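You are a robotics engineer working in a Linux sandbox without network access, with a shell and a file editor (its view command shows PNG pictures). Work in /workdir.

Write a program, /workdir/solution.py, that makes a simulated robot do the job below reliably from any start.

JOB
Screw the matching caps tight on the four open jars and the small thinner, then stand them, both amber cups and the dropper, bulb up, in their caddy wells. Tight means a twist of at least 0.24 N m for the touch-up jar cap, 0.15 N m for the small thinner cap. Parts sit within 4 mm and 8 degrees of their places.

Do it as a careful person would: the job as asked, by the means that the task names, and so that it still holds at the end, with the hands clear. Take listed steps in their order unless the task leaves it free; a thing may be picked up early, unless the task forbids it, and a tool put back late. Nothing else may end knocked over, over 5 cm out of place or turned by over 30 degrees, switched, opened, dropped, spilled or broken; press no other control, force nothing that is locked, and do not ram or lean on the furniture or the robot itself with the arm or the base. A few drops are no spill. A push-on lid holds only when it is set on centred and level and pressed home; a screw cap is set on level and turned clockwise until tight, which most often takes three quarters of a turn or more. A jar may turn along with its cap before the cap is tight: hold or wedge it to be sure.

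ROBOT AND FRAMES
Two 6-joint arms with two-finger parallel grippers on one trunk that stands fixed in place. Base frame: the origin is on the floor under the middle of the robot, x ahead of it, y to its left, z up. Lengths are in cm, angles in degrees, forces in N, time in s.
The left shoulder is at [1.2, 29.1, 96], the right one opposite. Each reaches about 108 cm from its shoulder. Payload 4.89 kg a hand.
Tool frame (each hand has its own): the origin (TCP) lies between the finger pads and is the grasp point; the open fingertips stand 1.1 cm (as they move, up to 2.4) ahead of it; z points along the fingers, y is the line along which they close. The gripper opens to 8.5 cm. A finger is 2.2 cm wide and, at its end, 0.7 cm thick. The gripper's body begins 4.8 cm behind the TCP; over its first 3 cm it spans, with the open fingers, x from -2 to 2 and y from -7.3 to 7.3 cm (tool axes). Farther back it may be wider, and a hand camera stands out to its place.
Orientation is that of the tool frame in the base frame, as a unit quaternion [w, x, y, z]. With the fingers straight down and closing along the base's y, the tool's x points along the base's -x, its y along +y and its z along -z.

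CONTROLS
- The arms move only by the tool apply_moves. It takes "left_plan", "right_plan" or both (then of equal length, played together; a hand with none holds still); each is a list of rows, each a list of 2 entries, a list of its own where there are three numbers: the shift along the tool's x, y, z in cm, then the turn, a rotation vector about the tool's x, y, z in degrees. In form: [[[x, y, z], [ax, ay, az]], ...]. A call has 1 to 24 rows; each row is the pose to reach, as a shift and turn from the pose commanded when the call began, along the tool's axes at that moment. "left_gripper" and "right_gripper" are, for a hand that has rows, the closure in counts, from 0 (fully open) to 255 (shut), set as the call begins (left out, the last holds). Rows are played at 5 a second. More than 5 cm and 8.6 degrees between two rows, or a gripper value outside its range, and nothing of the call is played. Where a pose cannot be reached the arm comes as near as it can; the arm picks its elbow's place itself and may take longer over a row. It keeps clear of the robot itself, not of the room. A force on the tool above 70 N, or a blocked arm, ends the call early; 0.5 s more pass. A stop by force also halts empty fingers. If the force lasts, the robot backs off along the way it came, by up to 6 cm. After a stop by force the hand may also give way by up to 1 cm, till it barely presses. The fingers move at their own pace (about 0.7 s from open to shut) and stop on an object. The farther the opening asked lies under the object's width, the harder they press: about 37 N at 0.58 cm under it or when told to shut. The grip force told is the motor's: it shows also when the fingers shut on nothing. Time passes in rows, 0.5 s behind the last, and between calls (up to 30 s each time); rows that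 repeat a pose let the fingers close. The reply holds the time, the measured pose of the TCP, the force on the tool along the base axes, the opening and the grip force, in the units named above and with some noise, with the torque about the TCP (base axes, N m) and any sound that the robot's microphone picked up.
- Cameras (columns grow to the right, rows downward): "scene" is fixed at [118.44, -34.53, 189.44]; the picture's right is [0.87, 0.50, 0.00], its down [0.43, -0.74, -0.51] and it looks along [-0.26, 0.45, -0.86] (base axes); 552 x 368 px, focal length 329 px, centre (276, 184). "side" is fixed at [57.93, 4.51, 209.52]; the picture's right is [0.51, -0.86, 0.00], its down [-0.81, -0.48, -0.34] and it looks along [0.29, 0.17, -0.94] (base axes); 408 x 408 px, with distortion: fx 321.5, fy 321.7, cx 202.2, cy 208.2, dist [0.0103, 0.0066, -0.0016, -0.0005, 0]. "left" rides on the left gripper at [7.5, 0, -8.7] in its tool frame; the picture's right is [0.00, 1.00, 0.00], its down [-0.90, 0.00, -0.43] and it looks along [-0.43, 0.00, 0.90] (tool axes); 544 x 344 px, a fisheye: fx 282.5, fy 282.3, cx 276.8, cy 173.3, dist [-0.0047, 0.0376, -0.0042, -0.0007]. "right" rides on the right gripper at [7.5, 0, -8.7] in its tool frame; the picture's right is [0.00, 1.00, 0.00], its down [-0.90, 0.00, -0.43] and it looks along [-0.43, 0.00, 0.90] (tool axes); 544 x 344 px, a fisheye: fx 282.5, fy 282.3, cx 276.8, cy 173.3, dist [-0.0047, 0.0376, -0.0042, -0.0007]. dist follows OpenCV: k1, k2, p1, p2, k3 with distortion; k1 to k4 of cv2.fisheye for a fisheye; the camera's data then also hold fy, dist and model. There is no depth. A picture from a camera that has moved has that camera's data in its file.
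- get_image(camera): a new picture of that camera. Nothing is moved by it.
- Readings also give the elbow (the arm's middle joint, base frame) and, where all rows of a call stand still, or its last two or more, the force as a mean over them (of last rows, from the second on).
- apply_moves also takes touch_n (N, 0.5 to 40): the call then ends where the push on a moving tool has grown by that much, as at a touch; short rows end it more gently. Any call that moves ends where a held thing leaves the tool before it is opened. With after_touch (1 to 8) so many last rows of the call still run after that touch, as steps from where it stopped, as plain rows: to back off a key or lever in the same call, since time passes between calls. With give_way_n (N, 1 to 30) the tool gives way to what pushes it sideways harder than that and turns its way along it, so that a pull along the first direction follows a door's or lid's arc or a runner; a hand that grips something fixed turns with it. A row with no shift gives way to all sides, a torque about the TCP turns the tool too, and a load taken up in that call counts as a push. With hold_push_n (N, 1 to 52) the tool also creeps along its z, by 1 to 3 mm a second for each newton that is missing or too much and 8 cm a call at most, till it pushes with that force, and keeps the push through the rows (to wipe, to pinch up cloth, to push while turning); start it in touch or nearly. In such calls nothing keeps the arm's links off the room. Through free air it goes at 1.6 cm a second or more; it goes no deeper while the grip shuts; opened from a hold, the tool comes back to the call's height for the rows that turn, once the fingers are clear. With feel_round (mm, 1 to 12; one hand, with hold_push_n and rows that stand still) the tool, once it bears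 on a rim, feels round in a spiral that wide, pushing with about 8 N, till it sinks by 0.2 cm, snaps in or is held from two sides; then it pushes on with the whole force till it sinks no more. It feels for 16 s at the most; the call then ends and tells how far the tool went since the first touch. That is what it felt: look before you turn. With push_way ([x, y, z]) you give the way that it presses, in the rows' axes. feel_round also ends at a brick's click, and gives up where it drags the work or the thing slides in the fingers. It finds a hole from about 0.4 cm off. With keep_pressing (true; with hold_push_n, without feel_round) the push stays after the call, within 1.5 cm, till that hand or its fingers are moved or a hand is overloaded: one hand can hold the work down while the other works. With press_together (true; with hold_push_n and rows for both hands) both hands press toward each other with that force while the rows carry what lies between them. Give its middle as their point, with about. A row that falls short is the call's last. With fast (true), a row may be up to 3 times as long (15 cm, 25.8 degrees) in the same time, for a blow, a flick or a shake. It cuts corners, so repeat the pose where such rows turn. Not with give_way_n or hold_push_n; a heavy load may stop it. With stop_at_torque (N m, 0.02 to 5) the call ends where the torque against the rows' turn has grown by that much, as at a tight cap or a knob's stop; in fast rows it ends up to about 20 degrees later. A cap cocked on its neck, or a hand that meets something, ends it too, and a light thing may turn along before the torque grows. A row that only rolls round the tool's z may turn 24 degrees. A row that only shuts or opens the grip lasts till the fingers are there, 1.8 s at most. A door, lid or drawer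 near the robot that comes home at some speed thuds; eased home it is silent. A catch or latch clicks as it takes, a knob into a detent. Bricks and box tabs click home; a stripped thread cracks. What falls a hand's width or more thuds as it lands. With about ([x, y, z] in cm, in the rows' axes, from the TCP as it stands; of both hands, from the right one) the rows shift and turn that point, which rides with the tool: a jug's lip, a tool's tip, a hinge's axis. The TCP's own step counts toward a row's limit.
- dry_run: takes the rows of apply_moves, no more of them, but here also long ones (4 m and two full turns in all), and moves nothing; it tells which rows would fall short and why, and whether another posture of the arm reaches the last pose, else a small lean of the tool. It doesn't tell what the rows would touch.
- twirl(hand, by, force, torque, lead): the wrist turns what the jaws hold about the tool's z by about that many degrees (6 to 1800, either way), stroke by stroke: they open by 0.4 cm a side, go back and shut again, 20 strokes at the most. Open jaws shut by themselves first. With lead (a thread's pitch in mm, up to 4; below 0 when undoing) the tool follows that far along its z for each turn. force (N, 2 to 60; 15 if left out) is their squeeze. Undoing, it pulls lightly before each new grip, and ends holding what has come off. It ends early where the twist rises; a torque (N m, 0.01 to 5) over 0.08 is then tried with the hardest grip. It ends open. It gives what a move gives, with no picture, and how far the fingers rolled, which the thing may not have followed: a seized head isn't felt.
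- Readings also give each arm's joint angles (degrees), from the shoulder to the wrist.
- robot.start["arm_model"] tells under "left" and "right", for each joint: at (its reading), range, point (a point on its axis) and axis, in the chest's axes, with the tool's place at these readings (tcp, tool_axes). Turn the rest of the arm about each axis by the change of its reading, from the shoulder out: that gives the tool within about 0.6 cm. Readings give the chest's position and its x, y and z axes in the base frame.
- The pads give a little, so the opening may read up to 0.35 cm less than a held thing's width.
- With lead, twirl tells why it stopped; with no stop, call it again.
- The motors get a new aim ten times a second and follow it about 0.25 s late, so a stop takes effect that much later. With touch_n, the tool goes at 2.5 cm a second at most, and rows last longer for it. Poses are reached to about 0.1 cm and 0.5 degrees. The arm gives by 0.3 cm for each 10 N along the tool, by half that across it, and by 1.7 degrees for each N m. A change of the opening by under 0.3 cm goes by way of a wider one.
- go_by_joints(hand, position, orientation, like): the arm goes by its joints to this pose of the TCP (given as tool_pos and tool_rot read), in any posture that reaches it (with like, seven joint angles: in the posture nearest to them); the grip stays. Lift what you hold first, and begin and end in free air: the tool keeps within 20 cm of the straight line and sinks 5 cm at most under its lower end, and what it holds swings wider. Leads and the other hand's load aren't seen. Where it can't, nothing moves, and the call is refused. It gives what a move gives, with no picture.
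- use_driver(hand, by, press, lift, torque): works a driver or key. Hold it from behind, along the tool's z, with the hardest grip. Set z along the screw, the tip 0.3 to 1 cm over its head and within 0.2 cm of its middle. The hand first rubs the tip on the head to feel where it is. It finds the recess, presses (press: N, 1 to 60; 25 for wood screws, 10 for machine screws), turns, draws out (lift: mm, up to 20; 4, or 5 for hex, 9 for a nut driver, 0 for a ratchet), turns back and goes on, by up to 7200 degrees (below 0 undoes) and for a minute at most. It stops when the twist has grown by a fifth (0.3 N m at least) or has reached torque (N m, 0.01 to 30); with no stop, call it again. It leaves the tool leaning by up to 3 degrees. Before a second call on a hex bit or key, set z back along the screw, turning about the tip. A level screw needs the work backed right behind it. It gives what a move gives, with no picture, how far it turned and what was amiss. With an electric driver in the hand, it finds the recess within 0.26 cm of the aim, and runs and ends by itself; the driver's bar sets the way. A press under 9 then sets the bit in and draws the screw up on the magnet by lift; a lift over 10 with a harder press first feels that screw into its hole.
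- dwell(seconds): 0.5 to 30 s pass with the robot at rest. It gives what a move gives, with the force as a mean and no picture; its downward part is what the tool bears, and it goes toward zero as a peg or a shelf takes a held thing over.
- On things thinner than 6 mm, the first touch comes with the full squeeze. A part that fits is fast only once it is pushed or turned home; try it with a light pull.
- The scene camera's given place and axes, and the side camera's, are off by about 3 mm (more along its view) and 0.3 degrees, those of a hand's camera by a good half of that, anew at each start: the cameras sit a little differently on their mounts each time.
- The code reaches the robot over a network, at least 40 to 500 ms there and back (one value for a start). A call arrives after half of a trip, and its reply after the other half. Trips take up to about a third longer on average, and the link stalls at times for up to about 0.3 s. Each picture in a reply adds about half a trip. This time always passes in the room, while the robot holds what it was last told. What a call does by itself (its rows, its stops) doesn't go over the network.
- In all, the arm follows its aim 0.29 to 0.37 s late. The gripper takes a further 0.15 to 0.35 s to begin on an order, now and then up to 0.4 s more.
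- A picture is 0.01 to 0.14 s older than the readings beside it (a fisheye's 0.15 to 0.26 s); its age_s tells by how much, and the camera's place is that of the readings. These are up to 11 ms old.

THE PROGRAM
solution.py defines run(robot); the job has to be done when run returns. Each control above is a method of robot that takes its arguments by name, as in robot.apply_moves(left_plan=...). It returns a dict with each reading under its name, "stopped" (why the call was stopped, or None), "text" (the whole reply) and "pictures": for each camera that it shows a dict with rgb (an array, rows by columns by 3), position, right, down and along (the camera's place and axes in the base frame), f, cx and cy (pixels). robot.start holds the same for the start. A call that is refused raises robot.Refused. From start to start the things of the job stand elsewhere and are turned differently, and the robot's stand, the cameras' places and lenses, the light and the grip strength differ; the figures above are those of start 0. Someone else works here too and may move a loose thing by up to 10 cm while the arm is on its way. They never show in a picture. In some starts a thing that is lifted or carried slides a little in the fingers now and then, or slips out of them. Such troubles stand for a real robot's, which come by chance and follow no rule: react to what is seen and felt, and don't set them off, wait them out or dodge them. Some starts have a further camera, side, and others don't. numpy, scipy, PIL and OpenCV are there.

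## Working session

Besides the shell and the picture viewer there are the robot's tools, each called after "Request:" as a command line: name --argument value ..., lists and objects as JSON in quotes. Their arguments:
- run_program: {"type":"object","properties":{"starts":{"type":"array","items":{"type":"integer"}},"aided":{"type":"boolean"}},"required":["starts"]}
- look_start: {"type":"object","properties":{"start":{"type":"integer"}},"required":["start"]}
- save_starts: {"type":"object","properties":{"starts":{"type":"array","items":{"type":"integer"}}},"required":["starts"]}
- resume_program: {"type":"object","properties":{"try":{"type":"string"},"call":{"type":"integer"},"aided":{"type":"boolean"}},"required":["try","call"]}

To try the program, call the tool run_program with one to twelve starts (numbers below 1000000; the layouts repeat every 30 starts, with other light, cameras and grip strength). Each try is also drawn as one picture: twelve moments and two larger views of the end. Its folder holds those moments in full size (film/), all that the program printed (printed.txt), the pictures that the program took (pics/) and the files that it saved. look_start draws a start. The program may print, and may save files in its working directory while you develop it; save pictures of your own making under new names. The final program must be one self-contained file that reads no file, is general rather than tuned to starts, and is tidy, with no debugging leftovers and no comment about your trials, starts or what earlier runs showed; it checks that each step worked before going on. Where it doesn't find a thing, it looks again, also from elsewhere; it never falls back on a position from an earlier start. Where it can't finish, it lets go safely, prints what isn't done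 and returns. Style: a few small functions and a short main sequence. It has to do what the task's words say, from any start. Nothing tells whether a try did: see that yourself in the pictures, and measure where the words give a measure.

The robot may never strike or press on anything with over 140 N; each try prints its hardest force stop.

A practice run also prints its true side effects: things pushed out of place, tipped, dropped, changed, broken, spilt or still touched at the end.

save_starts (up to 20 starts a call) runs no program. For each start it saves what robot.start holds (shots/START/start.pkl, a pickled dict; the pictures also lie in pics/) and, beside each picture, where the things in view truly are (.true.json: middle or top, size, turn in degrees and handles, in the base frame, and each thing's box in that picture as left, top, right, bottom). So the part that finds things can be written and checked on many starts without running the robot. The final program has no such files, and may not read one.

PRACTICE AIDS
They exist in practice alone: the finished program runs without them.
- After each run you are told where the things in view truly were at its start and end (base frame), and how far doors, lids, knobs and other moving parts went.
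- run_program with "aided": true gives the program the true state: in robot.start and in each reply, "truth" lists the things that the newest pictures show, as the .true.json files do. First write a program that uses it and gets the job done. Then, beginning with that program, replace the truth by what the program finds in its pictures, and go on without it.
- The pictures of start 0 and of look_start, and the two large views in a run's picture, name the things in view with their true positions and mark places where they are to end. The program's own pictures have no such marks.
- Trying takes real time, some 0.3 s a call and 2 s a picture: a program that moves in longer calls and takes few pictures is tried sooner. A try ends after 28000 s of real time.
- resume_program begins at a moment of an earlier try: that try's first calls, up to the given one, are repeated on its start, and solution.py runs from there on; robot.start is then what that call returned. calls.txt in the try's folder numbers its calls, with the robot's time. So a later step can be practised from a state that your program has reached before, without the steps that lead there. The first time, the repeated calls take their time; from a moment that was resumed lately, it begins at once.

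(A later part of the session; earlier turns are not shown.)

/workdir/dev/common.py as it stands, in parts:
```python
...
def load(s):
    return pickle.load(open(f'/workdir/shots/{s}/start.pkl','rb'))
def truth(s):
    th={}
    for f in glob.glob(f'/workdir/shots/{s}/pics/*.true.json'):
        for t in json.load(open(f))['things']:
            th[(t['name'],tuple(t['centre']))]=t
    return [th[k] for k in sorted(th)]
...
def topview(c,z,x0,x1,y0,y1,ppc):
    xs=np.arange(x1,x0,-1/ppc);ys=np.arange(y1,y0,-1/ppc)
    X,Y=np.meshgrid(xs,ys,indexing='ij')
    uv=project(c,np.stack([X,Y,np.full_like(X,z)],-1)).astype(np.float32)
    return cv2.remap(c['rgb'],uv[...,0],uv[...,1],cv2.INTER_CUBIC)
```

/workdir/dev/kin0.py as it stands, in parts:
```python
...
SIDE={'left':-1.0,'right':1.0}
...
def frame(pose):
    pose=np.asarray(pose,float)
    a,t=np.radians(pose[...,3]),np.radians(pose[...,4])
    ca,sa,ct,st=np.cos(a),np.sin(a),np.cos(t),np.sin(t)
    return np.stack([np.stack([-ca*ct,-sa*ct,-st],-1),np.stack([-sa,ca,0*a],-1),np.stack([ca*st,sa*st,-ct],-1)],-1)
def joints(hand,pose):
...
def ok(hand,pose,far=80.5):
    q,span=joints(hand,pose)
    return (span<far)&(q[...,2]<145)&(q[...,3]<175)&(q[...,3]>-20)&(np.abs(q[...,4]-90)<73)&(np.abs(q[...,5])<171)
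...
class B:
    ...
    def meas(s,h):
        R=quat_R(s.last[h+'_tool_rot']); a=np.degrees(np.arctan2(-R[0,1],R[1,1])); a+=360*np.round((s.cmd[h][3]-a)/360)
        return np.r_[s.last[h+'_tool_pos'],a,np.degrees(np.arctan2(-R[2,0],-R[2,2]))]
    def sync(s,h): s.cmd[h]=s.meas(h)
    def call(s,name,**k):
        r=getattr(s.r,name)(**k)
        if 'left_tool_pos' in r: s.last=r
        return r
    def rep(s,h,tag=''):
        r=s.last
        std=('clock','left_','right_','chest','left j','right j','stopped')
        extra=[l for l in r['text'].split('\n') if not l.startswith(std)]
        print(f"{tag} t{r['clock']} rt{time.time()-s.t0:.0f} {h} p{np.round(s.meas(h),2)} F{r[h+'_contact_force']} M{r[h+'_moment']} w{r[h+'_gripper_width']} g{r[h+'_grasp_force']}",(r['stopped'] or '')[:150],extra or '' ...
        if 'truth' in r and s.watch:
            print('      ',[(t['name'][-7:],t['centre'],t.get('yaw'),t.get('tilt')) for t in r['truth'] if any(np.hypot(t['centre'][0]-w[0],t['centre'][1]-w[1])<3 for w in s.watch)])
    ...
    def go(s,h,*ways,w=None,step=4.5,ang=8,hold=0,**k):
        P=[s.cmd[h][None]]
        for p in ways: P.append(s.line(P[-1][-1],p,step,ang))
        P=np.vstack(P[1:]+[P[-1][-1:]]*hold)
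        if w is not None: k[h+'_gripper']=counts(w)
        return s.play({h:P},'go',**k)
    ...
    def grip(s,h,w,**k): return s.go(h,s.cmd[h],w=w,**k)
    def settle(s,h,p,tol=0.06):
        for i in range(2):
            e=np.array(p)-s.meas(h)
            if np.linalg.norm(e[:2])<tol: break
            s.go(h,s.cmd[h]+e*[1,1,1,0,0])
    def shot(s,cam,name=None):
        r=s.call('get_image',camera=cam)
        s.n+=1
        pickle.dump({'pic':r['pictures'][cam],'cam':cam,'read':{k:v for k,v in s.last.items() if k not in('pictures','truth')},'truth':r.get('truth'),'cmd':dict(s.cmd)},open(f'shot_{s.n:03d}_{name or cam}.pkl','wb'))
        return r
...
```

View /tmp/m.png

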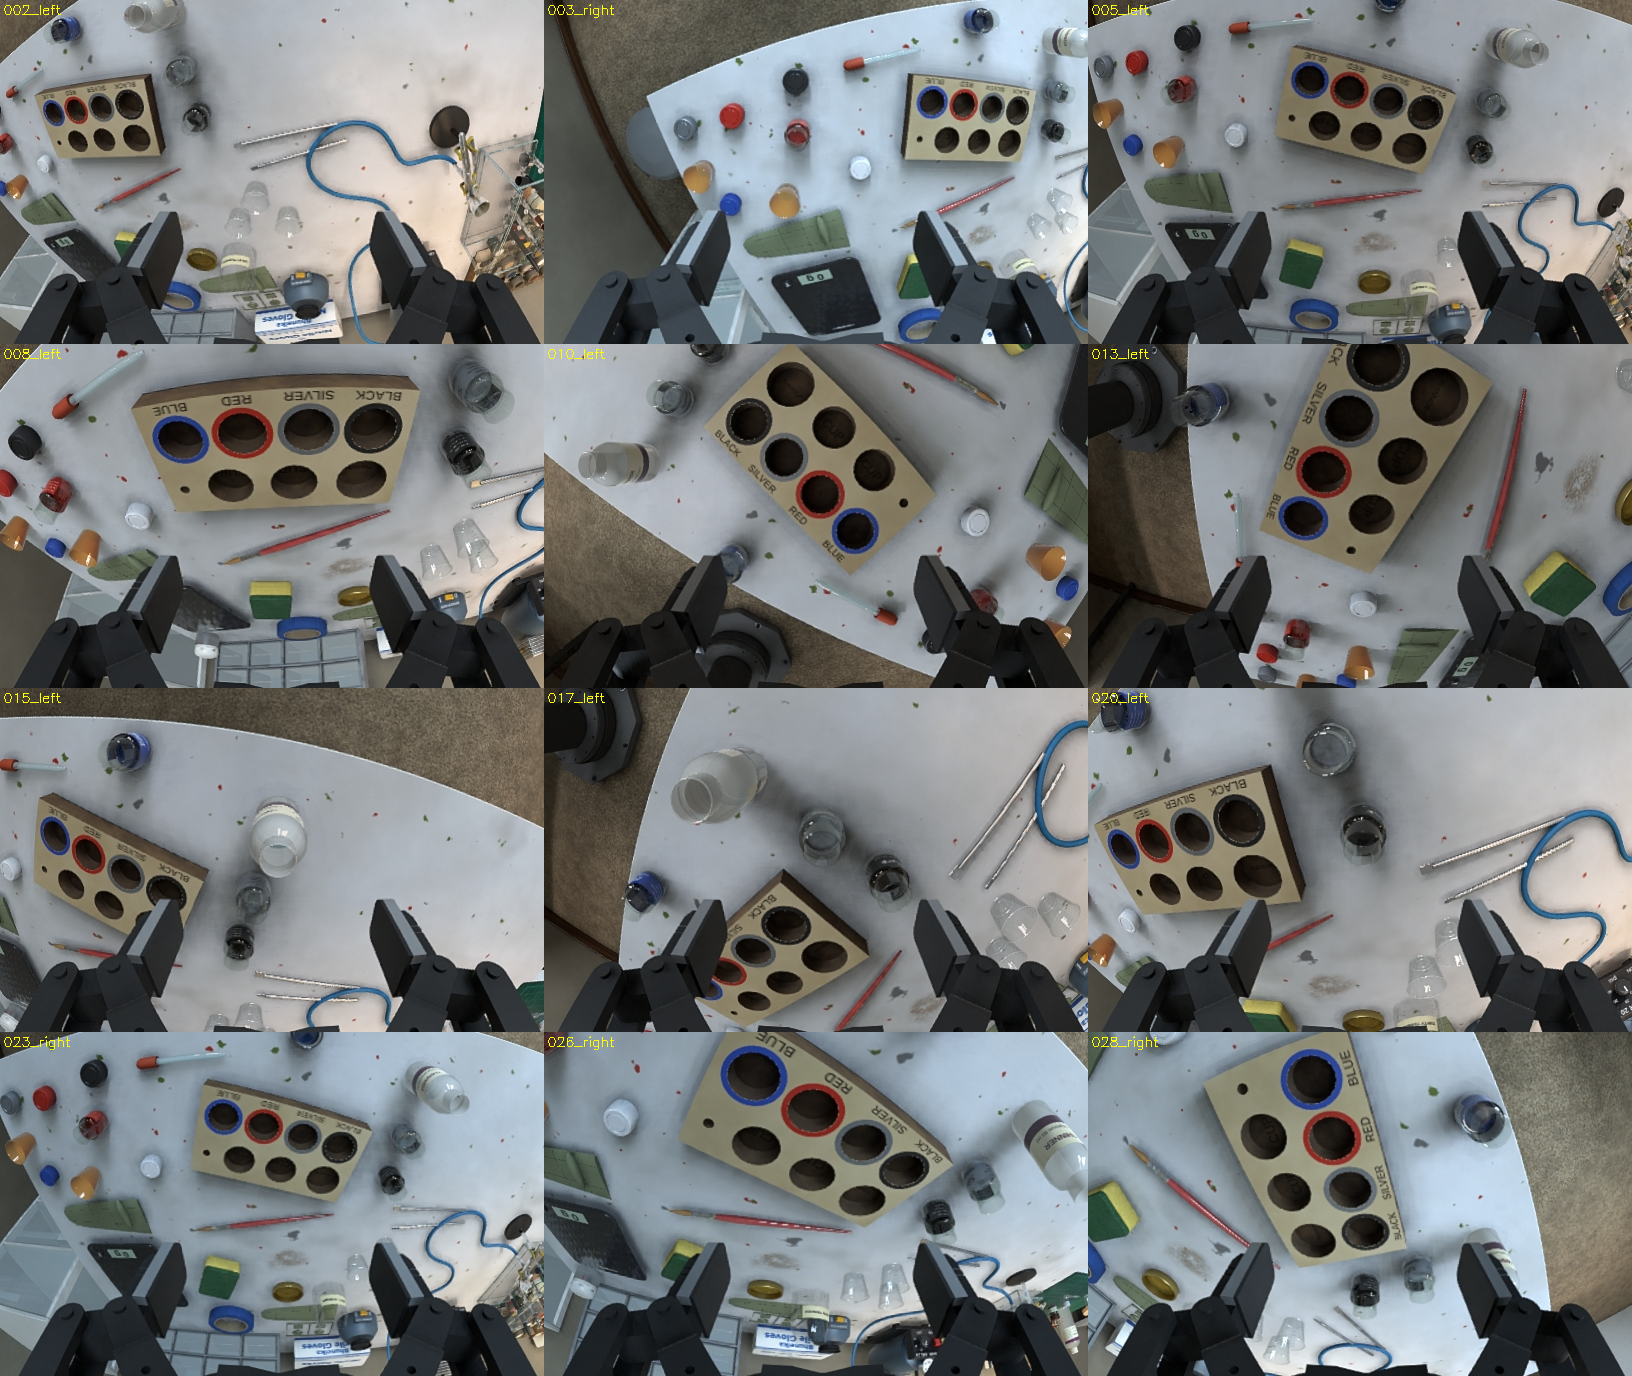

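```bash
cd /workdir; python -c "
import sys; sys.path.insert(0,'dev')
from common import *
for s in (28,):
    for t in truth(s): print(t)
    d=load(s); print(d['left_tool_pos'],d['right_tool_pos'])
"; cat runs/005_start28/solution.py | sed -n '/^def run/,$p'; cat runs/005_start28/printed.txt | cut -c1-260 | head -70
```

```text
{'name': 'amber measuring cup', 'centre': [57.4, -11.9, 75.9], 'size': [4.4, 4.3, 3.8], 'yaw': 173.0, 'tilt': 0, 'foot_top_z': [74.0, 77.8], 'box': [57, 136, 88, 167]}
{'name': 'amber measuring cup', 'centre': [65.8, -18.8, 75.9], 'size': [4.4, 4.3, 3.8], 'yaw': -8.0, 'tilt': 0, 'foot_top_z': [74.0, 77.8], 'box': [44, 181, 72, 211]}
{'name': 'kitchen scale tare button', 'centre': [86.8, -21.1, 75.9], 'handles': [[86.8, -21.1, 76.1]], 'moves': 'slides', 'axis': [0.0, 0.0, -1.0], 'now': -0.0, 'shut_open': [0.0, 0.2]}
{'name': 'left model wing', 'centre': [78.2, -17.0, 74.7], 'size': [18.0, 8.6, 1.6], 'yaw': -90.0, 'tilt': 4, 'foot_top_z': [73.7, 75.8], 'box': [57, 225, 129, 261]}
{'name': 'paint caddy', 'centre': [63.8, 3.0, 75.2], 'size': [20.4, 11.6, 2.4], 'yaw': -90.0, 'tilt': 0, 'foot_top_z': [74.0, 76.4], 'box': [96, 144, 231, 222]}
{'name': 'paint dropper', 'centre': [53.5, 3.2, 74.5], 'size': [1.4, 1.4, 10.6], 'yaw': -5.0, 'tilt': 88, 'foot_top_z': [73.4, 75.7], 'box': [121, 112, 190, 125]}
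{'name': 'small thinner bottle', 'centre': [58.3, 37.2, 78.8], 'size': [4.2, 4.2, 9.6], 'yaw': 125.0, 'tilt': 0, 'foot_top_z': [74.0, 83.6], 'box': [376, 135, 425, 185]}
{'name': 'small thinner cap', 'centre': [75.6, -4.8, 74.8], 'size': [3.0, 3.0, 1.6], 'yaw': -18.0, 'tilt': 0, 'foot_top_z': [74.0, 75.6], 'box': [128, 230, 139, 244]}
{'name': 'touch-up jar', 'centre': [56.6, 17.5, 76.4], 'size': [3.4, 3.4, 4.9], 'yaw': -68.0, 'tilt': 0, 'foot_top_z': [74.0, 78.9], 'box': [240, 124, 267, 157]}
{'name': 'touch-up jar', 'centre': [63.1, 27.1, 76.4], 'size': [3.4, 3.4, 4.9], 'yaw': -3.0, 'tilt': 0, 'foot_top_z': [74.0, 78.9], 'box': [310, 168, 336, 202]}
{'name': 'touch-up jar', 'centre': [71.8, 17.5, 76.4], 'size': [3.4, 3.4, 4.9], 'yaw': -12.0, 'tilt': 0, 'foot_top_z': [74.0, 78.9], 'box': [247, 217, 268, 250]}
{'name': 'touch-up jar', 'centre': [81.6, 27.0, 76.4], 'size': [3.4, 3.4, 4.9], 'yaw': -86.0, 'tilt': 0, 'foot_top_z': [74.0, 78.9], 'box': [303, 262, 324, 292]}
{'name': 'touch-up jar cap', 'centre': [50.9, -24.4, 74.8], 'size': [3.4, 3.4, 1.7], 'yaw': 41.0, 'tilt': 0, 'foot_top_z': [74.0, 75.7], 'box': [11, 103, 31, 127]}
{'name': 'touch-up jar cap', 'centre': [57.6, -24.7, 74.8], 'size': [3.4, 3.4, 1.7], 'yaw': 42.0, 'tilt': 0, 'foot_top_z': [74.0, 75.7], 'box': [19, 140, 38, 161]}
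{'name': 'touch-up jar cap', 'centre': [58.3, -18.4, 74.8], 'size': [3.4, 3.4, 1.7], 'yaw': -24.0, 'tilt': 0, 'foot_top_z': [74.0, 75.7], 'box': [42, 142, 60, 163]}
{'name': 'touch-up jar cap', 'centre': [73.5, 1.0, 74.8], 'size': [3.4, 3.4, 1.7], 'yaw': 6.0, 'tilt': 0, 'foot_top_z': [74.0, 75.7]}
[52.24, 20.36, 102.26] [59.82, -32.72, 99.88]
def run(robot):
    b=B(robot); h='left'
    b.move(h,[68,30,90],tool_R(0)); b.move(h,[70,32,78],tool_R(0),grip=220)
    b.rows(h,[STILL]*3);b.rows(h,[STILL]*3)
    b.move(h,[70,32,75],step=0.15,touch_n=2); b.rows(h,[STILL]*3)
    b.move(h,[70,32,77],grip=counts(3.4),hold=2)
    b.move(h,[70,32,75],step=0.15,touch_n=2); b.rows(h,[STILL]*3)
    b.move(h,[70,32,86],grip=counts(5))
    b.move(h,[73.5,1,86],tool_R(90))
    b.move(h,[73.5,1,77.5]); b.settle(h,[73.5,1,77.5]); b.watch=[[73.5,1],[71.8,17.5]]
    b.move(h,b.cmd[h][0]-[0,0,0.8]); b.grip(h,255)
    b.move(h,[73.5,1,84]); b.shot(h)
    b.move(h,[71.8,17.5,83],tool_R(140)); b.settle(h,[71.8,17.5,83]); b.shot(h)
    b.move(h,b.cmd[h][0]-[0,0,3],step=0.15,touch_n=2); b.rows(h,[STILL]*3); b.shot(h)
    for i in range(8): b.roll(h,40,hold_push_n=8)
    b.rows(h,[STILL]*3); b.shot(h)
    for k in range(2):
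        b.grip(h,counts(4.6)); b.roll(h,-300); b.grip(h,255)
        for i in range(5): b.roll(h,60,hold_push_n=25+20*k,stop_at_torque=0.4); b.rows(h,[STILL]*3,hold_push_n=25+20*k)
    b.grip(h,counts(5)); b.move(h,[71.8,17.5,90]); b.shot(h)
move[68 30 90] t1.8 left p[67.88 29.92 89.93] F[0.1, 0.1, -0.4] M[-0.02, 0.0, 0.0] w8.53 g0.0 q7 -1.2  
move[70 32 78] t3.8 left p[69.8  31.84 78.06] F[0.4, 0.4, -0.5] M[0.0, 0.03, -0.03] w1.17 g0.1 q7 -2.9  
rows t5.2 left p[69.8  31.84 78.07] F[-0.5, -0.1, -0.3] M[0.0, -0.05, -0.04] w1.17 g0.0 q7 -2.9  
rows t6.6 left p[69.8  31.84 78.07] F[0.3, -0.1, -0.1] M[-0.01, 0.01, -0.01] w1.17 g0.0 q7 -2.9  
move[70 32 75] t9.8 left p[70.02 32.01 76.44] F[0.0, 0.1, 0.9] M[0.01, 0.02, -0.01] w1.17 g0.0 q7 -3.1 stopped in row 13 (left hand): the force on the tool changed by as much as was asked; the commanded pose now lies on the row's line, as far along as the tool
rows t11.2 left p[70.02 32.01 76.44] F[0.6, -0.3, 0.4] M[-0.01, -0.05, -0.02] w1.17 g0.0 q7 -3.1  
move[70 32 77] t12.6 left p[69.95 31.93 76.92] F[-0.2, 0.2, -0.4] M[0.03, 0.0, 0.03] w3.4 g0.0 q7 -3.0  
move[70 32 75] t14.6 left p[69.95 32.02 76.31] F[0.3, 0.5, 0.6] M[-0.02, 0.03, -0.01] w3.4 g0.0 q7 -3.1 stopped in row 7 (left hand): the force on the tool changed by as much as was asked; the commanded pose now lies on the row's line, as far along as the tool
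rows t16.0 left p[69.96 32.01 76.31] F[0.3, -0.8, 0.2] M[-0.01, 0.02, -0.03] w3.4 g0.1 q7 -3.1  
move[70 32 86] t17.4 left p[69.81 32.   85.95] F[0.3, 0.6, -0.8] M[0.02, 0.0, 0.0] w5.0 g0.1 q7 -3.1  
move[73.5  1.  86. ] t20.5 left p[73.43  0.99 85.95] F[0.4, 0.7, 0.1] M[0.01, 0.01, -0.02] w5.0 g0.0 q7 111.4  
move[73.5  1.  77.5] t21.9 left p[73.43  0.88 77.43] F[0.7, 0.4, 1.9] M[0.01, 0.01, -0.02] w5.0 g0.0 q7 111.4  
move[73.57  1.12 77.57] t22.8 left p[73.51  1.03 77.46] F[-0.1, 1.2, 0.4] M[0.01, -0.03, 0.03] w5.0 g0.1 q7 111.3  
move[73.56  1.09 77.61] t23.8 left p[73.51  1.02 77.57] F[-0.3, 0.5, 0.4] M[-0.05, 0.02, -0.01] w5.0 g0.1 q7 111.2  
move[73.55  1.07 77.54] t24.8 left p[73.51  1.02 77.57] F[0.0, 0.0, 0.3] M[-0.02, -0.03, -0.01] w5.0 g0.0 q7 111.2  
move[73.54  1.05 77.47] t25.7 left p[73.51  1.02 77.57] F[-0.7, 0.5, 0.4] M[0.03, 0.01, -0.01] w5.0 g0.1 q7 111.2  
move[73.54  1.05 76.67] t26.7 left p[73.51  1.02 76.71] F[0.2, 0.7, -0.5] M[0.0, 0.04, 0.01] w5.0 g0.0 q7 111.2  
       [('-up jar', [71.8, 17.5, 76.4], -12.0, 0), ('jar cap', [73.5, 1.0, 74.8], 6.0, 0)]
grip255 t28.1 left p[73.51  1.02 76.7 ] F[-0.3, 0.2, 0.2] M[-0.03, 0.04, 0.02] w3.32 g41.6 q7 111.2  
       [('-up jar', [71.8, 17.5, 76.4], -12.0, 0), ('jar cap', [73.5, 1.0, 74.8], 6.0, 0)]
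move[73.5  1.  84. ] t29.3 left p[73.52  1.04 83.92] F[-0.2, 0.3, -0.1] M[0.01, -0.01, -0.03] w3.32 g41.6 q7 111.2  
       [('-up jar', [71.8, 17.5, 76.4], -12.0, 0), ('jar cap', [73.5, 1.0, 82.0], 6.0, 0)]
move[71.8 17.5 83. ] t31.6 left p[71.87 17.45 83.1 ] F[-0.6, 1.5, -0.2] M[0.0, 0.0, -0.01] w3.32 g42.0 q7 149.3  
       [('-up jar', [71.8, 17.5, 76.4], -12.0, 0), ('jar cap', [71.9, 17.4, 81.2], 56.0, 0)]
move[71.73 17.55 82.9 ] t32.6 left p[71.94 17.48 83.  ] F[0.0, 0.1, 0.0] M[0.0, 0.01, -0.01] w3.32 g41.8 q7 149.2  
       [('-up jar', [71.8, 17.5, 76.4], -12.0, 0), ('jar cap', [72.0, 17.4, 81.1], 56.0, 0)]
move[71.59 17.57 82.9 ] t33.6 left p[71.7  17.55 82.98] F[-0.5, 0.3, 1.6] M[-0.02, 0.01, 0.0] w3.32 g41.9 q7 149.2  
       [('-up jar', [71.8, 17.5, 76.4], -12.0, 0), ('jar cap', [71.8, 17.5, 81.1], 56.0, 0)]
move[71.69 17.52 82.92] t34.5 left p[71.81 17.46 82.99] F[0.9, -0.3, -0.1] M[0.01, 0.03, -0.01] w3.32 g42.2 q7 149.3  
       [('-up jar', [71.8, 17.5, 76.4], -12.0, 0), ('jar cap', [71.8, 17.4, 81.1], 56.0, 0)]
move[71.68 17.56 82.93] t35.5 left p[71.72 17.53 82.97] F[-0.6, -0.1, 0.4] M[0.01, -0.02, 0.01] w3.32 g41.6 q7 149.2  
       [('-up jar', [71.8, 17.5, 76.4], -12.0, 0), ('jar cap', [71.8, 17.5, 81.1], 56.0, 0)]
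move[71.68 17.56 79.93] t40.0 left p[71.7  17.58 80.6 ] F[0.2, 0.3, 1.2] M[0.02, 0.01, 0.0] w3.32 g41.6 q7 149.2 stopped in row 18 (left hand): the force on the tool changed by as much as was asked; the commanded pose now lies on the row's line, as far along a
       [('-up jar', [71.8, 17.5, 76.4], -12.0, 0), ('jar cap', [71.8, 17.5, 78.7], 56.0, 0)]
rows t41.4 left p[71.7  17.58 80.6 ] F[0.3, 0.5, -0.4] M[0.02, -0.01, 0.01] w3.32 g41.9 q7 149.2  
       [('-up jar', [71.8, 17.5, 76.4], -12.0, 0), ('jar cap', [71.8, 17.5, 78.7], 56.0, 0)]
roll40 t42.7 left p[71.78 17.58 80.56] F[-1.6, 1.0, 10.6] M[0.04, 0.11, 0.03] w3.32 g41.3 q7 109.4  
       [('-up jar', [71.8, 17.5, 76.4], -25.0, 0), ('jar cap', [71.8, 17.5, 78.7], 17.0, 0)]
roll40 t43.9 left p[71.78 17.55 80.54] F[1.6, 0.3, 7.7] M[-0.02, -0.05, 0.02] w3.32 g41.9 q7 69.4  
       [('-up jar', [71.8, 17.5, 76.4], -27.0, 0), ('jar cap', [71.8, 17.5, 78.7], -23.0, 0)]
roll40 t45.1 left p[71.79 17.52 80.5 ] F[0.6, -1.6, 7.0] M[-0.13, -0.01, 0.04] w3.32 g41.6 q7 29.4  
       [('-up jar', [71.8, 17.5, 76.4], -28.0, 0), ('jar cap', [71.7, 17.5, 78.6], -63.0, 0)]
roll40 t46.2 left p[71.75 17.49 80.47] F[0.2, -1.3, 7.5] M[-0.08, 0.1, 0.02] w3.32 g41.6 q7 -10.3  
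       [('-up jar', [71.7, 17.5, 76.4], -29.0, 0), ('jar cap', [71.7, 17.5, 78.6], -103.0, 0)]
roll40 t47.4 left p[71.75 17.48 80.44] F[0.6, -1.1, 7.1] M[-0.07, 0.07, 0.05] w3.32 g41.9 q7 -50.4  
       [('-up jar', [71.7, 17.5, 76.4], -30.0, 0), ('jar cap', [71.7, 17.5, 78.6], -143.0, 0)]
roll40 t48.6 left p[71.74 17.52 80.4 ] F[-2.3, -0.5, 7.8] M[0.06, 0.2, 0.04] w3.32 g41.7 q7 -90.5  
       [('-up jar', [71.8, 17.6, 76.4], -31.0, 0), ('jar cap', [71.8, 17.6, 78.5], 177.0, 0)]
roll40 t49.8 left p[71.74 17.54 80.38] F[-1.7, 0.0, 6.3] M[0.06, 0.07, 0.03] w3.32 g42.2 q7 -130.3  
       [('-up jar', [71.8, 17.6, 76.4], -32.0, 0), ('jar cap', [71.8, 17.6, 78.5], 137.0, 0)]
roll40 t51.0 left p[71.75 17.56 80.35] F[-1.5, 0.6, 8.5] M[0.05, 0.13, 0.03] w3.32 g41.6 q7 -170.4  
       [('-up jar', [71.8, 17.6, 76.4], -33.0, 0), ('jar cap', [71.8, 17.6, 78.5], 97.0, 0)]
rows t52.4 left p[71.76 17.56 80.35] F[-0.4, 0.1, 7.5] M[0.05, 0.06, 0.0] w3.32 g41.7 q7 -170.5  
       [('-up jar', [71.8, 17.6, 76.4], -33.0, 0), ('jar cap', [71.8, 17.6, 78.5], 97.0, 0)]
grip118 t54.3 left p[71.76 17.55 80.36] F[-0.5, -0.6, -0.3] M[0.01, -0.01, 0.0] w4.63 g0.0 q7 -170.5  
       [('-up jar', [71.8, 17.6, 76.4], -33.0, 0), ('jar cap', [71.8, 17.6, 78.5], 97.0, 0)]
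roll-300 t58.1 left p[71.76 17.65 80.01] F[0.4, 0.3, 0.5] M[-0.03, -0.04, 0.0] w4.63 g0.0 q7 129.2  
       [('-up jar', [71.8, 17.6, 76.4], -33.0, 0), ('jar cap', [71.8, 17.6, 78.5], 97.0, 0)]
grip255 t59.5 left p[71.75 17.63 80.02] F[-0.4, -0.3, 0.1] M[0.02, 0.0, 0.0] w3.29 g41.3 q7 129.2  
       [('-up jar', [71.8, 17.5, 76.4], -33.0, 0), ('jar cap', [71.8, 17.5, 78.5], 97.0, 0)]
roll60 t60.9 left p[71.86 17.6  79.95] F[-1.4, 1.2, 22.4] M[0.07, 0.22, 0.08] w3.29 g41.7 q7 69.5  
       [('-up jar', [71.8, 17.5, 76.4], -38.0, 0), ('jar cap', [71.8, 17.5, 78.4], 37.0, 0)]
rows t62.2 left p[71.88 17.58 79.95] F[-2.7, 0.8, 24.1] M[0.08, 0.2, -0.05] w3.29 g41.5 q7 69.4  
       [('-up jar', [71.9, 17.5, 76.4], -39.0, 0), ('jar cap', [71.8, 17.5, 78.4], 37.0, 0)]
roll60 t63.6 left p[71.97 17.48 79.9 ] F[-0.7, -1.2, 23.7] M[-0.07, 0.15, 0.06] w3.29 g42.0 q7 9.6  
       [('-up jar', [71.9, 17.5, 76.4], -39.0, 0), ('jar cap', [71.9, 17.5, 78.4], -23.0, 0)]
rows t65.0 left p[71.99 17.48 79.9 ] F[-1.8, -1.6, 26.6] M[-0.09, 0.21, 0.0] w3.29 g42.2 q7 9.5  
       [('-up jar', [71.9, 17.5, 76.4], -39.0, 0), ('jar cap', [71.9, 17.5, 78.4], -23.0, 0)]
roll60 t66.4 left p[71.96 17.48 79.88] F[-0.5, -2.4, 25.5] M[-0.08, 0.11, 0.18] w3.29 g41.8 q7 -50.4  
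       [('-up jar', [71.9, 17.6, 76.4], -82.0, 0), ('jar cap', [71.9, 17.6, 78.3], -83.0, 0)]
```

View /workdir/runs/005_start28/film.png

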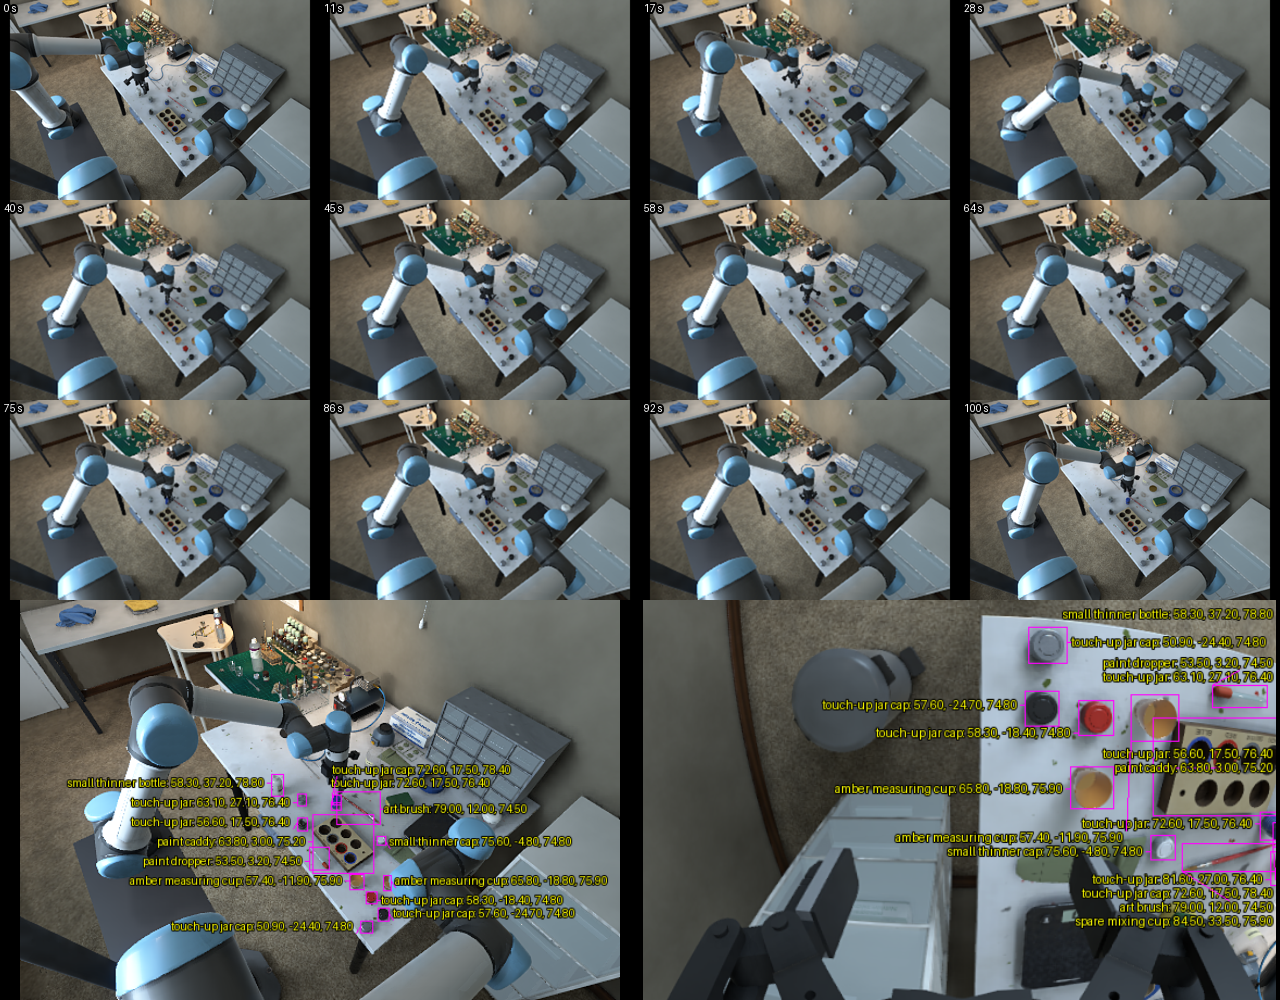

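Request:
save_starts --starts '[58,88,118,148]'

```text
shots/58: start.pkl, pics/000_scene.true.json, pics/000_right.true.json, pics/000_left.true.json, pics/000_side.true.json
shots/88: start.pkl, pics/000_scene.true.json, pics/000_right.true.json, pics/000_left.true.json, pics/000_side.true.json
shots/118: start.pkl, pics/000_scene.true.json, pics/000_right.true.json, pics/000_left.true.json, pics/000_side.true.json
shots/148: start.pkl, pics/000_scene.true.json, pics/000_right.true.json, pics/000_left.true.json, pics/000_side.true.json
```

```bash
cd /workdir; cat > /tmp/reach.py <<'E'
import sys; sys.path.insert(0,'/workdir/dev')
from common import *
from kin0 import *
def tiltneeded(h,p):
    best=None
    for T in range(0,61,5):
        for A in range(-90,91,10):
            if ok(h,np.r_[p,A,T]) and ok(h,np.r_[p[:2],p[2]+10,A,T]): return T
    return 99
for s in range(30):
    out=[]
    for t in truth(s):
        n=t['name']
        k={'touch-up jar':'J','touch-up jar cap':'c','small thinner bottle':'B','small thinner cap':'t','amber measuring cup':'U','paint dropper':'D','paint caddy':'K'}.get(n)
        if not k: continue
        p=np.r_[t['centre'][:2],max(76.7,t['foot_top_z'][1]+1)]
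        l,r=tiltneeded('left',p),tiltneeded('right',p)
        out.append(f"{k}{l}/{r}")
    print(s,' '.join(o for o in sorted(out) if not o.endswith('0/0') or len(o)>4))
for s in (28,58,88,118,148): print(s,load(s)['pictures']['left']['f'],load(s)['left_tool_pos'],[t['centre'] for t in truth(s) if 'caddy' in t['name']])
E
python /tmp/reach.py
```

```text
0 B0/35 J0/55 J20/0 J5/99 K0/20 U99/0 U99/5 c25/0 c40/0 c5/0 c99/0 t30/10
1 B10/25 J0/20 J0/40 J15/45 J25/99
2 B0/99 J0/25 J0/55 J0/99 J0/99 K0/25 U5/0 c0/5
3 B0/99 D0/5 J0/99 J0/99 J0/99 J5/99 K0/30 U25/5 c10/0 c15/15 c55/5 t25/0
4 B0/40 J0/10 J0/25 J0/99 J5/55 K5/15 U55/10 U99/0 c10/0 c20/0 c25/0 t25/0
5 B0/15 J0/10 J0/30 J0/55 U15/0 U99/0 c10/0 c15/0 c5/10 t30/0
6 B0/99 J0/20 J0/99 J0/99 J5/5 K0/15 U15/0 U35/0 c10/0 c20/35 t5/40
7 B0/99 J0/15 J0/30 J0/55 J0/99 K5/10 U35/5 U99/0 c20/0 c20/0 c30/30 t40/0
8 B0/45 J0/20 J0/40 J0/99 K0/5 U55/0 c10/0 c15/0 c30/0 t15/0
9 B0/99 J0/25 J0/25 J0/45 U10/0 U15/0 c10/0 c25/0
10 B0/25 J0/10 J0/20 J0/30 J0/45 U20/0 U35/0 c10/0 c10/0 c20/0
11 B0/99 J0/20 J0/25 J0/99 K0/10 U10/0 U15/0 c25/0 c35/35 c99/0 t5/0
12 B0/40 J0/25 J0/99 J0/99 J0/99 K0/10 U0/5 U5/0 t10/35
13 B5/99 D0/5 J0/30 J0/99 J0/99 J0/99 K0/25 U10/5 U35/99 c15/0 c15/99 c25/0 c40/10 t5/0
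14 B0/55 J0/25 J0/30 J0/35 U20/0 U20/10 c10/0 c5/0 t20/0
15 B0/99 J0/35 J0/99 J0/99 J0/99 K0/20 U10/5 U20/0 c5/0 t0/10
16 B0/5 J0/15 J0/45 J0/5 J5/30
17 B0/99 J0/30 J0/35 U20/0 U50/0 c10/0 c35/15 c40/0 t20/0
18 B0/50 J0/25 J0/45 J0/5 J25/0 U10/0 U35/0 c15/0 c15/0 c99/0 t30/0
19 B0/15 J0/30 J0/99 J0/99 J5/99 K5/25 U15/5 U45/10 c20/0 c5/0 t35/0
20 B0/99 J0/25 J0/45 J0/99 J0/99 K0/15 U20/5 U30/0 c10/0 c30/0 c5/0 c5/0
21 B0/35 J0/15 J0/50 J0/99 J5/99 K0/20 U15/0 U45/50 c10/0 c30/0 c30/10
22 B10/99 D0/5 J0/35 J0/99 J0/99 J0/99 K0/30 U35/5 U35/99 c10/0 c15/0 t5/0
23 B0/99 J0/25 J0/30 J0/45 J0/99 K0/5 U20/25 U30/0 c45/0 c5/0
24 B25/15 J0/15 J0/25 J0/45 J0/5 U15/0 U20/0 c45/0 c5/0
25 B0/35 J0/10 J0/35 J0/99 J0/99 U10/0 U15/0 c30/0 c5/0 t0/35
26 B0/99 D0/5 J0/40 J0/99 J0/99 J15/45 K0/20 U15/10 U20/0
27 B5/99 J0/25 J0/35 J0/50 J5/99 K5/10 U30/5 U99/5 c0/10 c10/0 c35/0 t99/0
28 B0/15 J0/35 J0/5
29 B5/99 J0/20 J0/30 J0/5 J0/99 U15/0 U25/15 c15/0 c25/0 c35/0 t15/20
28 282.5 [52.24, 20.36, 102.26] [[63.8, 3.0, 75.2]]
58 282.5 [59.88, 28.36, 105.91] [[63.8, 3.0, 75.2]]
88 282.5 [60.86, 24.59, 98.63] [[63.8, 3.0, 75.2]]
118 282.5 [68.06, 24.71, 105.57] [[63.8, 3.0, 75.2]]
148 282.5 [55.1, 22.82, 101.41] [[63.8, 3.0, 75.2]]
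```

```bash
cd /workdir; python -c "
import sys; sys.path.insert(0,'dev')
from common import *
ims=[]
for s in (28,58,88):
  d=load(s)
  for c in ('left','right'):
    ims.append(topview(d['pictures'][c],74.5,48,59,-5,11,30))
cv2.imwrite('/tmp/m.png',np.vstack([np.hstack(ims[:3]),np.hstack(ims[3:])])[...,::-1])
for s in range(30):
    T=truth(s); print(s,[(t['yaw'],t['tilt']) for t in T if 'dropper' in t['name']],[t['yaw'] for t in T if 'caddy' in t['name']])
"
```

```text
0 [(-5.0, 88)] [-106.0]
1 [(-50.0, 88)] [-136.0]
2 [(-5.0, 88)] [-98.0]
3 [(-5.0, 88)] [-101.0]
4 [(-5.0, 88)] [-94.0]
5 [(-5.0, 88)] [-90.0]
6 [(-5.0, 88)] [-90.0]
7 [(-5.0, 88)] [-90.0]
8 [(-5.0, 88)] [-85.0]
9 [(-5.0, 88)] [-101.0]
10 [(-5.0, 88)] [-87.0]
11 [(-5.0, 88)] [-82.0]
12 [(-5.0, 88)] [-90.0]
13 [(-5.0, 88)] [-90.0]
14 [(-5.0, 88)] [-79.0]
15 [(-5.0, 88)] [-93.0]
16 [(-50.0, 88)] [-142.0]
17 [(-5.0, 88)] [-90.0]
18 [(-5.0, 88)] [-90.0]
19 [(-5.0, 88)] [-86.0]
20 [(-5.0, 88)] [-104.0]
21 [(-5.0, 88)] [-87.0]
22 [(-5.0, 88)] [-85.0]
23 [(-5.0, 88)] [-96.0]
24 [(-5.0, 88)] [-88.0]
25 [(-5.0, 88)] [-94.0]
26 [(-5.0, 88)] [-90.0]
27 [(-5.0, 88)] [-90.0]
28 [(-5.0, 88)] [-90.0]
29 [(-5.0, 88)] [-90.0]
```

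View /tmp/m.png

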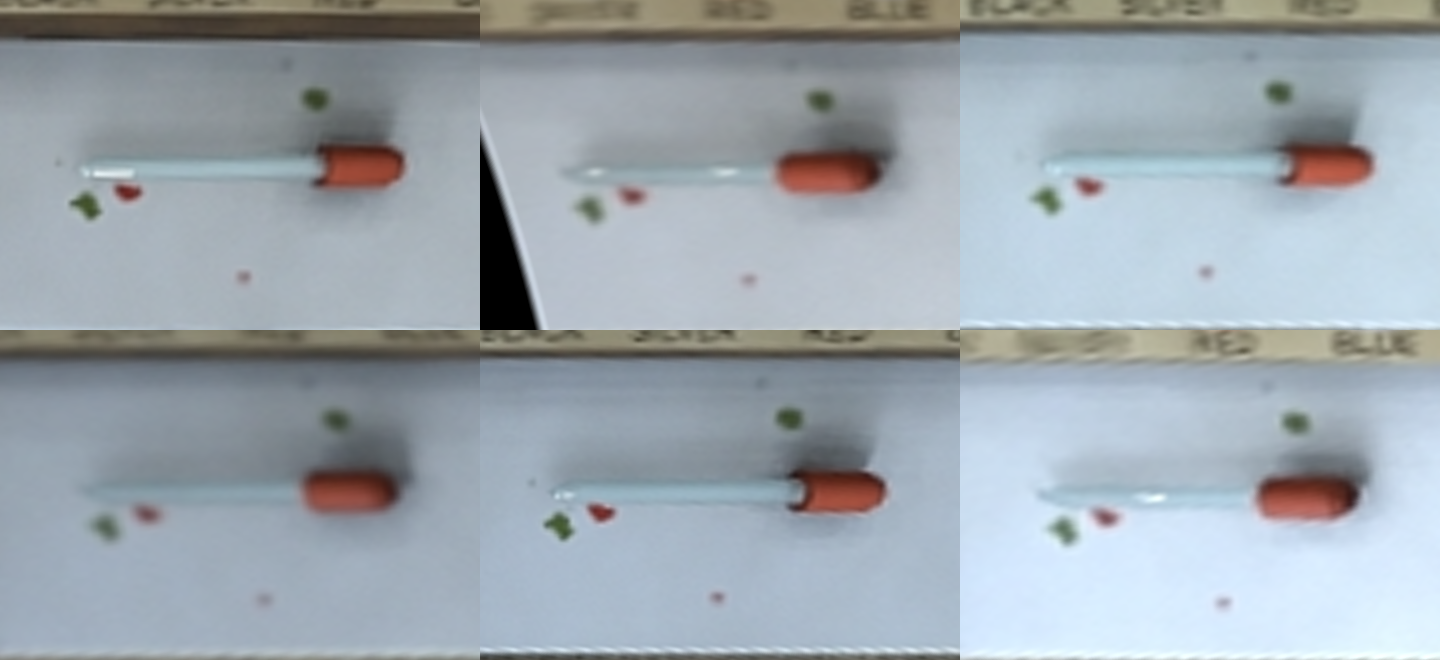

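```bash
cd /workdir; cat > dev/p3.py <<'E'
import sys
F=dict(step=8,ang=16,fast=True,hold=2)
def P(x,y,z,A=0,T=0): return np.array([x,y,z,A,T],float)
def pick(b,h,x,y,z,A,w=5,shut=0,T=0,up=92):
    b.go(h,P(x,y,up,A,T),w=w,**F); b.go(h,P(x,y,z+2.5,A,T)); b.settle(h,P(x,y,z+2.5,A,T)); b.go(h,b.cmd[h]-[0,0,2.5,0,0]); b.grip(h,shut)
    b.go(h,P(x,y,up,A,T))
def touch(b,h,d,n=2,step=.2):
    r=b.go(h,b.cmd[h]-[0,0,d,0,0],step=step,touch_n=n); b.go(h,b.cmd[h],hold=2); return r
def roll(b,h,deg,ang=20,**k): return b.go(h,b.cmd[h]-[0,0,0,deg,0],ang=ang,**k)
def amax(h,p): return joints(h,np.r_[p[:3],0,0])[0][5]*SIDE[h]   # A at which q7 = 0
def screw(b,h,x,y,z,push):
    a0=amax(h,P(x,y,z))
    b.go(h,P(x,y,z+6,a0+165),**F); b.go(h,P(x,y,z+1,a0+165)); b.settle(h,P(x,y,z+1,a0+165)); touch(b,h,2.5)
    for i in range(3): roll(b,h,110,hold_push_n=push)
    for k in range(1):
        b.grip(h,4.4); b.cmd[h][2]=b.meas(h)[2]; roll(b,h,-330); b.grip(h,0)
        for i in range(5): roll(b,h,60,hold_push_n=push,stop_at_torque=.3)
    b.sync(h)
def tighten(b,h,o,at,drop,A,T,A0):
    b.go(h,np.r_[b.cmd[h][:2],at[2],b.cmd[h][3:]]); b.go(h,P(*at,A0),**F); b.settle(h,P(*at,A0))
    g=P(at[0],at[1],at[2]-drop,A,T); R=frame(g); g[:3]-=R[:,2]*1.0
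    pre=g-np.r_[R[:,2]*8,0,0]; print('ok',ok(o,pre),ok(o,g),joints(o,g))
    b.go(o,pre,w=6.5); b.shot(o); b.go(o,g,step=2); b.settle(o,g); b.shot(o); b.shot('side'); b.shot(h)
    b.grip(o,0); b.rep(h); b.go(o,b.cmd[o],hold=3); b.rep(h)
    for i in range(14):
        r=roll(b,h,4,ang=2,hold=3); b.rep(o)
        if abs(r[h+'_moment'][2])>.42: break
    roll(b,h,-4,ang=2,hold=3); b.rep(o)
    b.grip(o,6.5); b.rep(h); b.go(o,pre); b.go(o,P(55,-35,102))
def run(robot):
    sys.stdout=open('log.txt','w',buffering=1)
    try: main(robot)
    finally: sys.stdout=sys.__stdout__
def main(robot):
    b=B(robot); key=round(robot.start['left_tool_pos'][0]); h='left'; o='right'
    well=lambda x,y:(63.8+x,3+y)
    if key==52:
        b.watch=[[71.8,17.5],[62,10],well(-2.43,-7.23),[63.8,3]]
        pick(b,h,73.5,1,76.7,90); screw(b,h,71.8+.2,17.5,80.6,15)
        tighten(b,h,o,[62,10,92],4.5,-125,-76,-120)
        x,y=well(-2.43,-7.23)
        b.go(h,P(x,y,88,-80),**F); b.shot(h)
        for d in (.3,.2,.1,0):
            b.go(h,P(x+d,y,83.3,-80)); b.settle(h,P(x+d,y,83.3,-80)); touch(b,h,4)
        b.grip(h,4.4); b.go(h,P(x,y,92,-80)); b.shot(h)
    if key==60:
        b.watch=[[58.3,37.2],[62,10],well(2.79,7.01),[63.8,3]]
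        pick(b,h,75.6,-4.8,76.7,60,up=97); b.go(h,P(58.3,37.2,97,60),**F); screw(b,h,58.3,37.2,85.4,12)
        tighten(b,h,o,[62,10,98],5.5,-125,-76,-120)
        x,y=well(2.79,7.01)
        b.go(h,P(x,y,94,-80),**F); b.shot(h)
        b.go(h,P(x+.3,y,88,-80)); b.settle(h,P(x+.3,y,88,-80)); touch(b,h,4)
        b.go(h,b.cmd[h],hold=2,hold_push_n=8,feel_round=5); b.go(h,b.cmd[h],hold=2); 
        b.grip(h,4.4); b.go(h,P(x,y,97,-80)); b.shot(h)
    if key==61:
        h='right'; b.go('left',P(55,40,102),**F); b.watch=[[57.4,-11.9],[65.8,-18.8],well(2.79,-4.22),well(2.79,1.19),[63.8,3],[53.5,3.2],well(2.79,-8.43)]
        for (cx,cy),wl,d,sh in (((57.4,-11.9),(2.79,-4.22),0,4.0),((65.8,-18.8),(2.79,1.19),.3,0)):
            pick(b,h,cx,cy,78.7,0,w=6,shut=sh,up=88); b.shot(h); x,y=well(*wl)
            b.go(h,P(x+d,y,88,60),**F); b.go(h,P(x+d,y,82,60)); b.settle(h,P(x+d,y,82,60)); touch(b,h,4); b.grip(h,5.5); b.go(h,P(x,y,90,60)); b.shot(h)
        g=P(53.55,-0.7,74.6,-90,-45); R=frame(g); g[:3]-=R@[-.68,0,2.02]; g[2]=74+2.5+.1
        pre=g+[0,0,8,0,0]; b.go(h,pre,w=3); b.shot(h); b.go(h,g+[0,0,1,0,0]); b.settle(h,g+[0,0,1,0,0]); b.go(h,b.cmd[h]-[0,0,1,0,0],step=.2,touch_n=2); b.grip(h,0); b.shot(h)
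        tip=R.T@(np.array([53.45,8.5,74.3])-b.meas(h)[:3]); print('tip',tip)
        b.go(h,g+[0,0,16,0,0]); b.shot(h)
        x,y=well(2.79,-8.43); e=P(x,y,76.4,10,43); e[:3]-=frame(e)@tip
        b.go(h,P(55,-5,95,-40,0),e+[0,0,6,0,0]); b.shot(h); b.go(h,e+[0,0,.8,0,0]); b.settle(h,e+[0,0,.8,0,0]); b.shot(h); b.shot('side')
        touch(b,h,4,n=1.5,step=.15); b.shot(h); b.grip(h,3); b.go(h,b.cmd[h]-np.r_[frame(e)[:,2]*8,0,0]); b.shot(h)
    if key==68:
        b.watch=[[71.8,17.5]]
        pick(b,h,73.5,1,76.7,90); A=140
        b.go(h,P(71.8,17.5,88,A),**F)
        for d in (.15,.25,.35,.45,.6):
            t=[t for t in b.last['truth'] if t['name']=='touch-up jar' and np.hypot(t['centre'][0]-71.8,t['centre'][1]-17.5)<3]
            x,y=t[0]['centre'][:2] if t else (71.8,17.5)
            print('== offset',d)
            b.go(h,P(x+d,y,82.5,A)); b.settle(h,P(x+d,y,82.5,A)); touch(b,h,2.5); b.go(h,b.cmd[h],hold=4,hold_push_n=10)
            b.sync(h); b.go(h,P(x+d,y,84,A)); 
            if d==.15: b.shot(h)
        b.go(h,P(x+.4,y,82.5,A)); touch(b,h,2.5); b.go(h,b.cmd[h],hold=2,hold_push_n=10,feel_round=5)
        for i in range(3): roll(b,h,100,hold_push_n=15)
        b.grip(h,5)
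    if key==55:
        b.watch=[[71.8,17.5]]
        pick(b,h,73.5,1,76.7,90); A=0
        b.go(h,P(71.8,17.5,88,A),**F); b.go(h,P(71.8,17.5,82,A)); b.settle(h,P(71.8,17.5,82,A)); b.shot(h); touch(b,h,2.5)
        b.go(h,b.cmd[h],hold=3,hold_push_n=8)
        for i in range(3):
            r=b.call('twirl',hand=h,by=360,lead=3,force=20,torque=.3); b.rep(h,'twirl')
        b.sync(h); b.go(h,b.cmd[h]+[0,0,8,0,0]); b.shot(h)
E
cat dev/kin0.py dev/p3.py > solution.py; python -c "
exec(open('solution.py').read())
for h in SIDE: print(amax(h,P(70,10,80)), joints(h,P(70,10,80,amax(h,P(70,10,80)))))
g=P(62,10,87.5,-125,-76); print(joints('right',g), ok('right',g))
g=P(53.55,-0.7,76.6,-90,-45); print(joints('right',g), ok('right',g), frame(g))
"
```

```text
-15.77150354148689 (array([ 15.77150354,  42.42346789,  83.814341  , 126.2378089 ,  90.        ,  -0.        ]), np.float64(60.84336223439836))
29.74188951619902 (array([ 29.74188952,  56.22831829,  56.94398719, 113.17230548,  90.        ,  -0.        ]), np.float64(71.83563373405183))
(array([ 23.15675868,  55.18403078, 103.44967737, 232.27666404,  59.20785005, 171.45518036]), np.float64(50.674411384226836)) False
(array([ 12.41453551,  40.77483838, 118.13543066, 171.04322339,  46.32451229, 107.29194808]), np.float64(42.09110518639383)) True [[-0.          1.         -0.        ]
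 [ 0.70710678  0.          0.70710678]
 [ 0.70710678 -0.         -0.70710678]]
```

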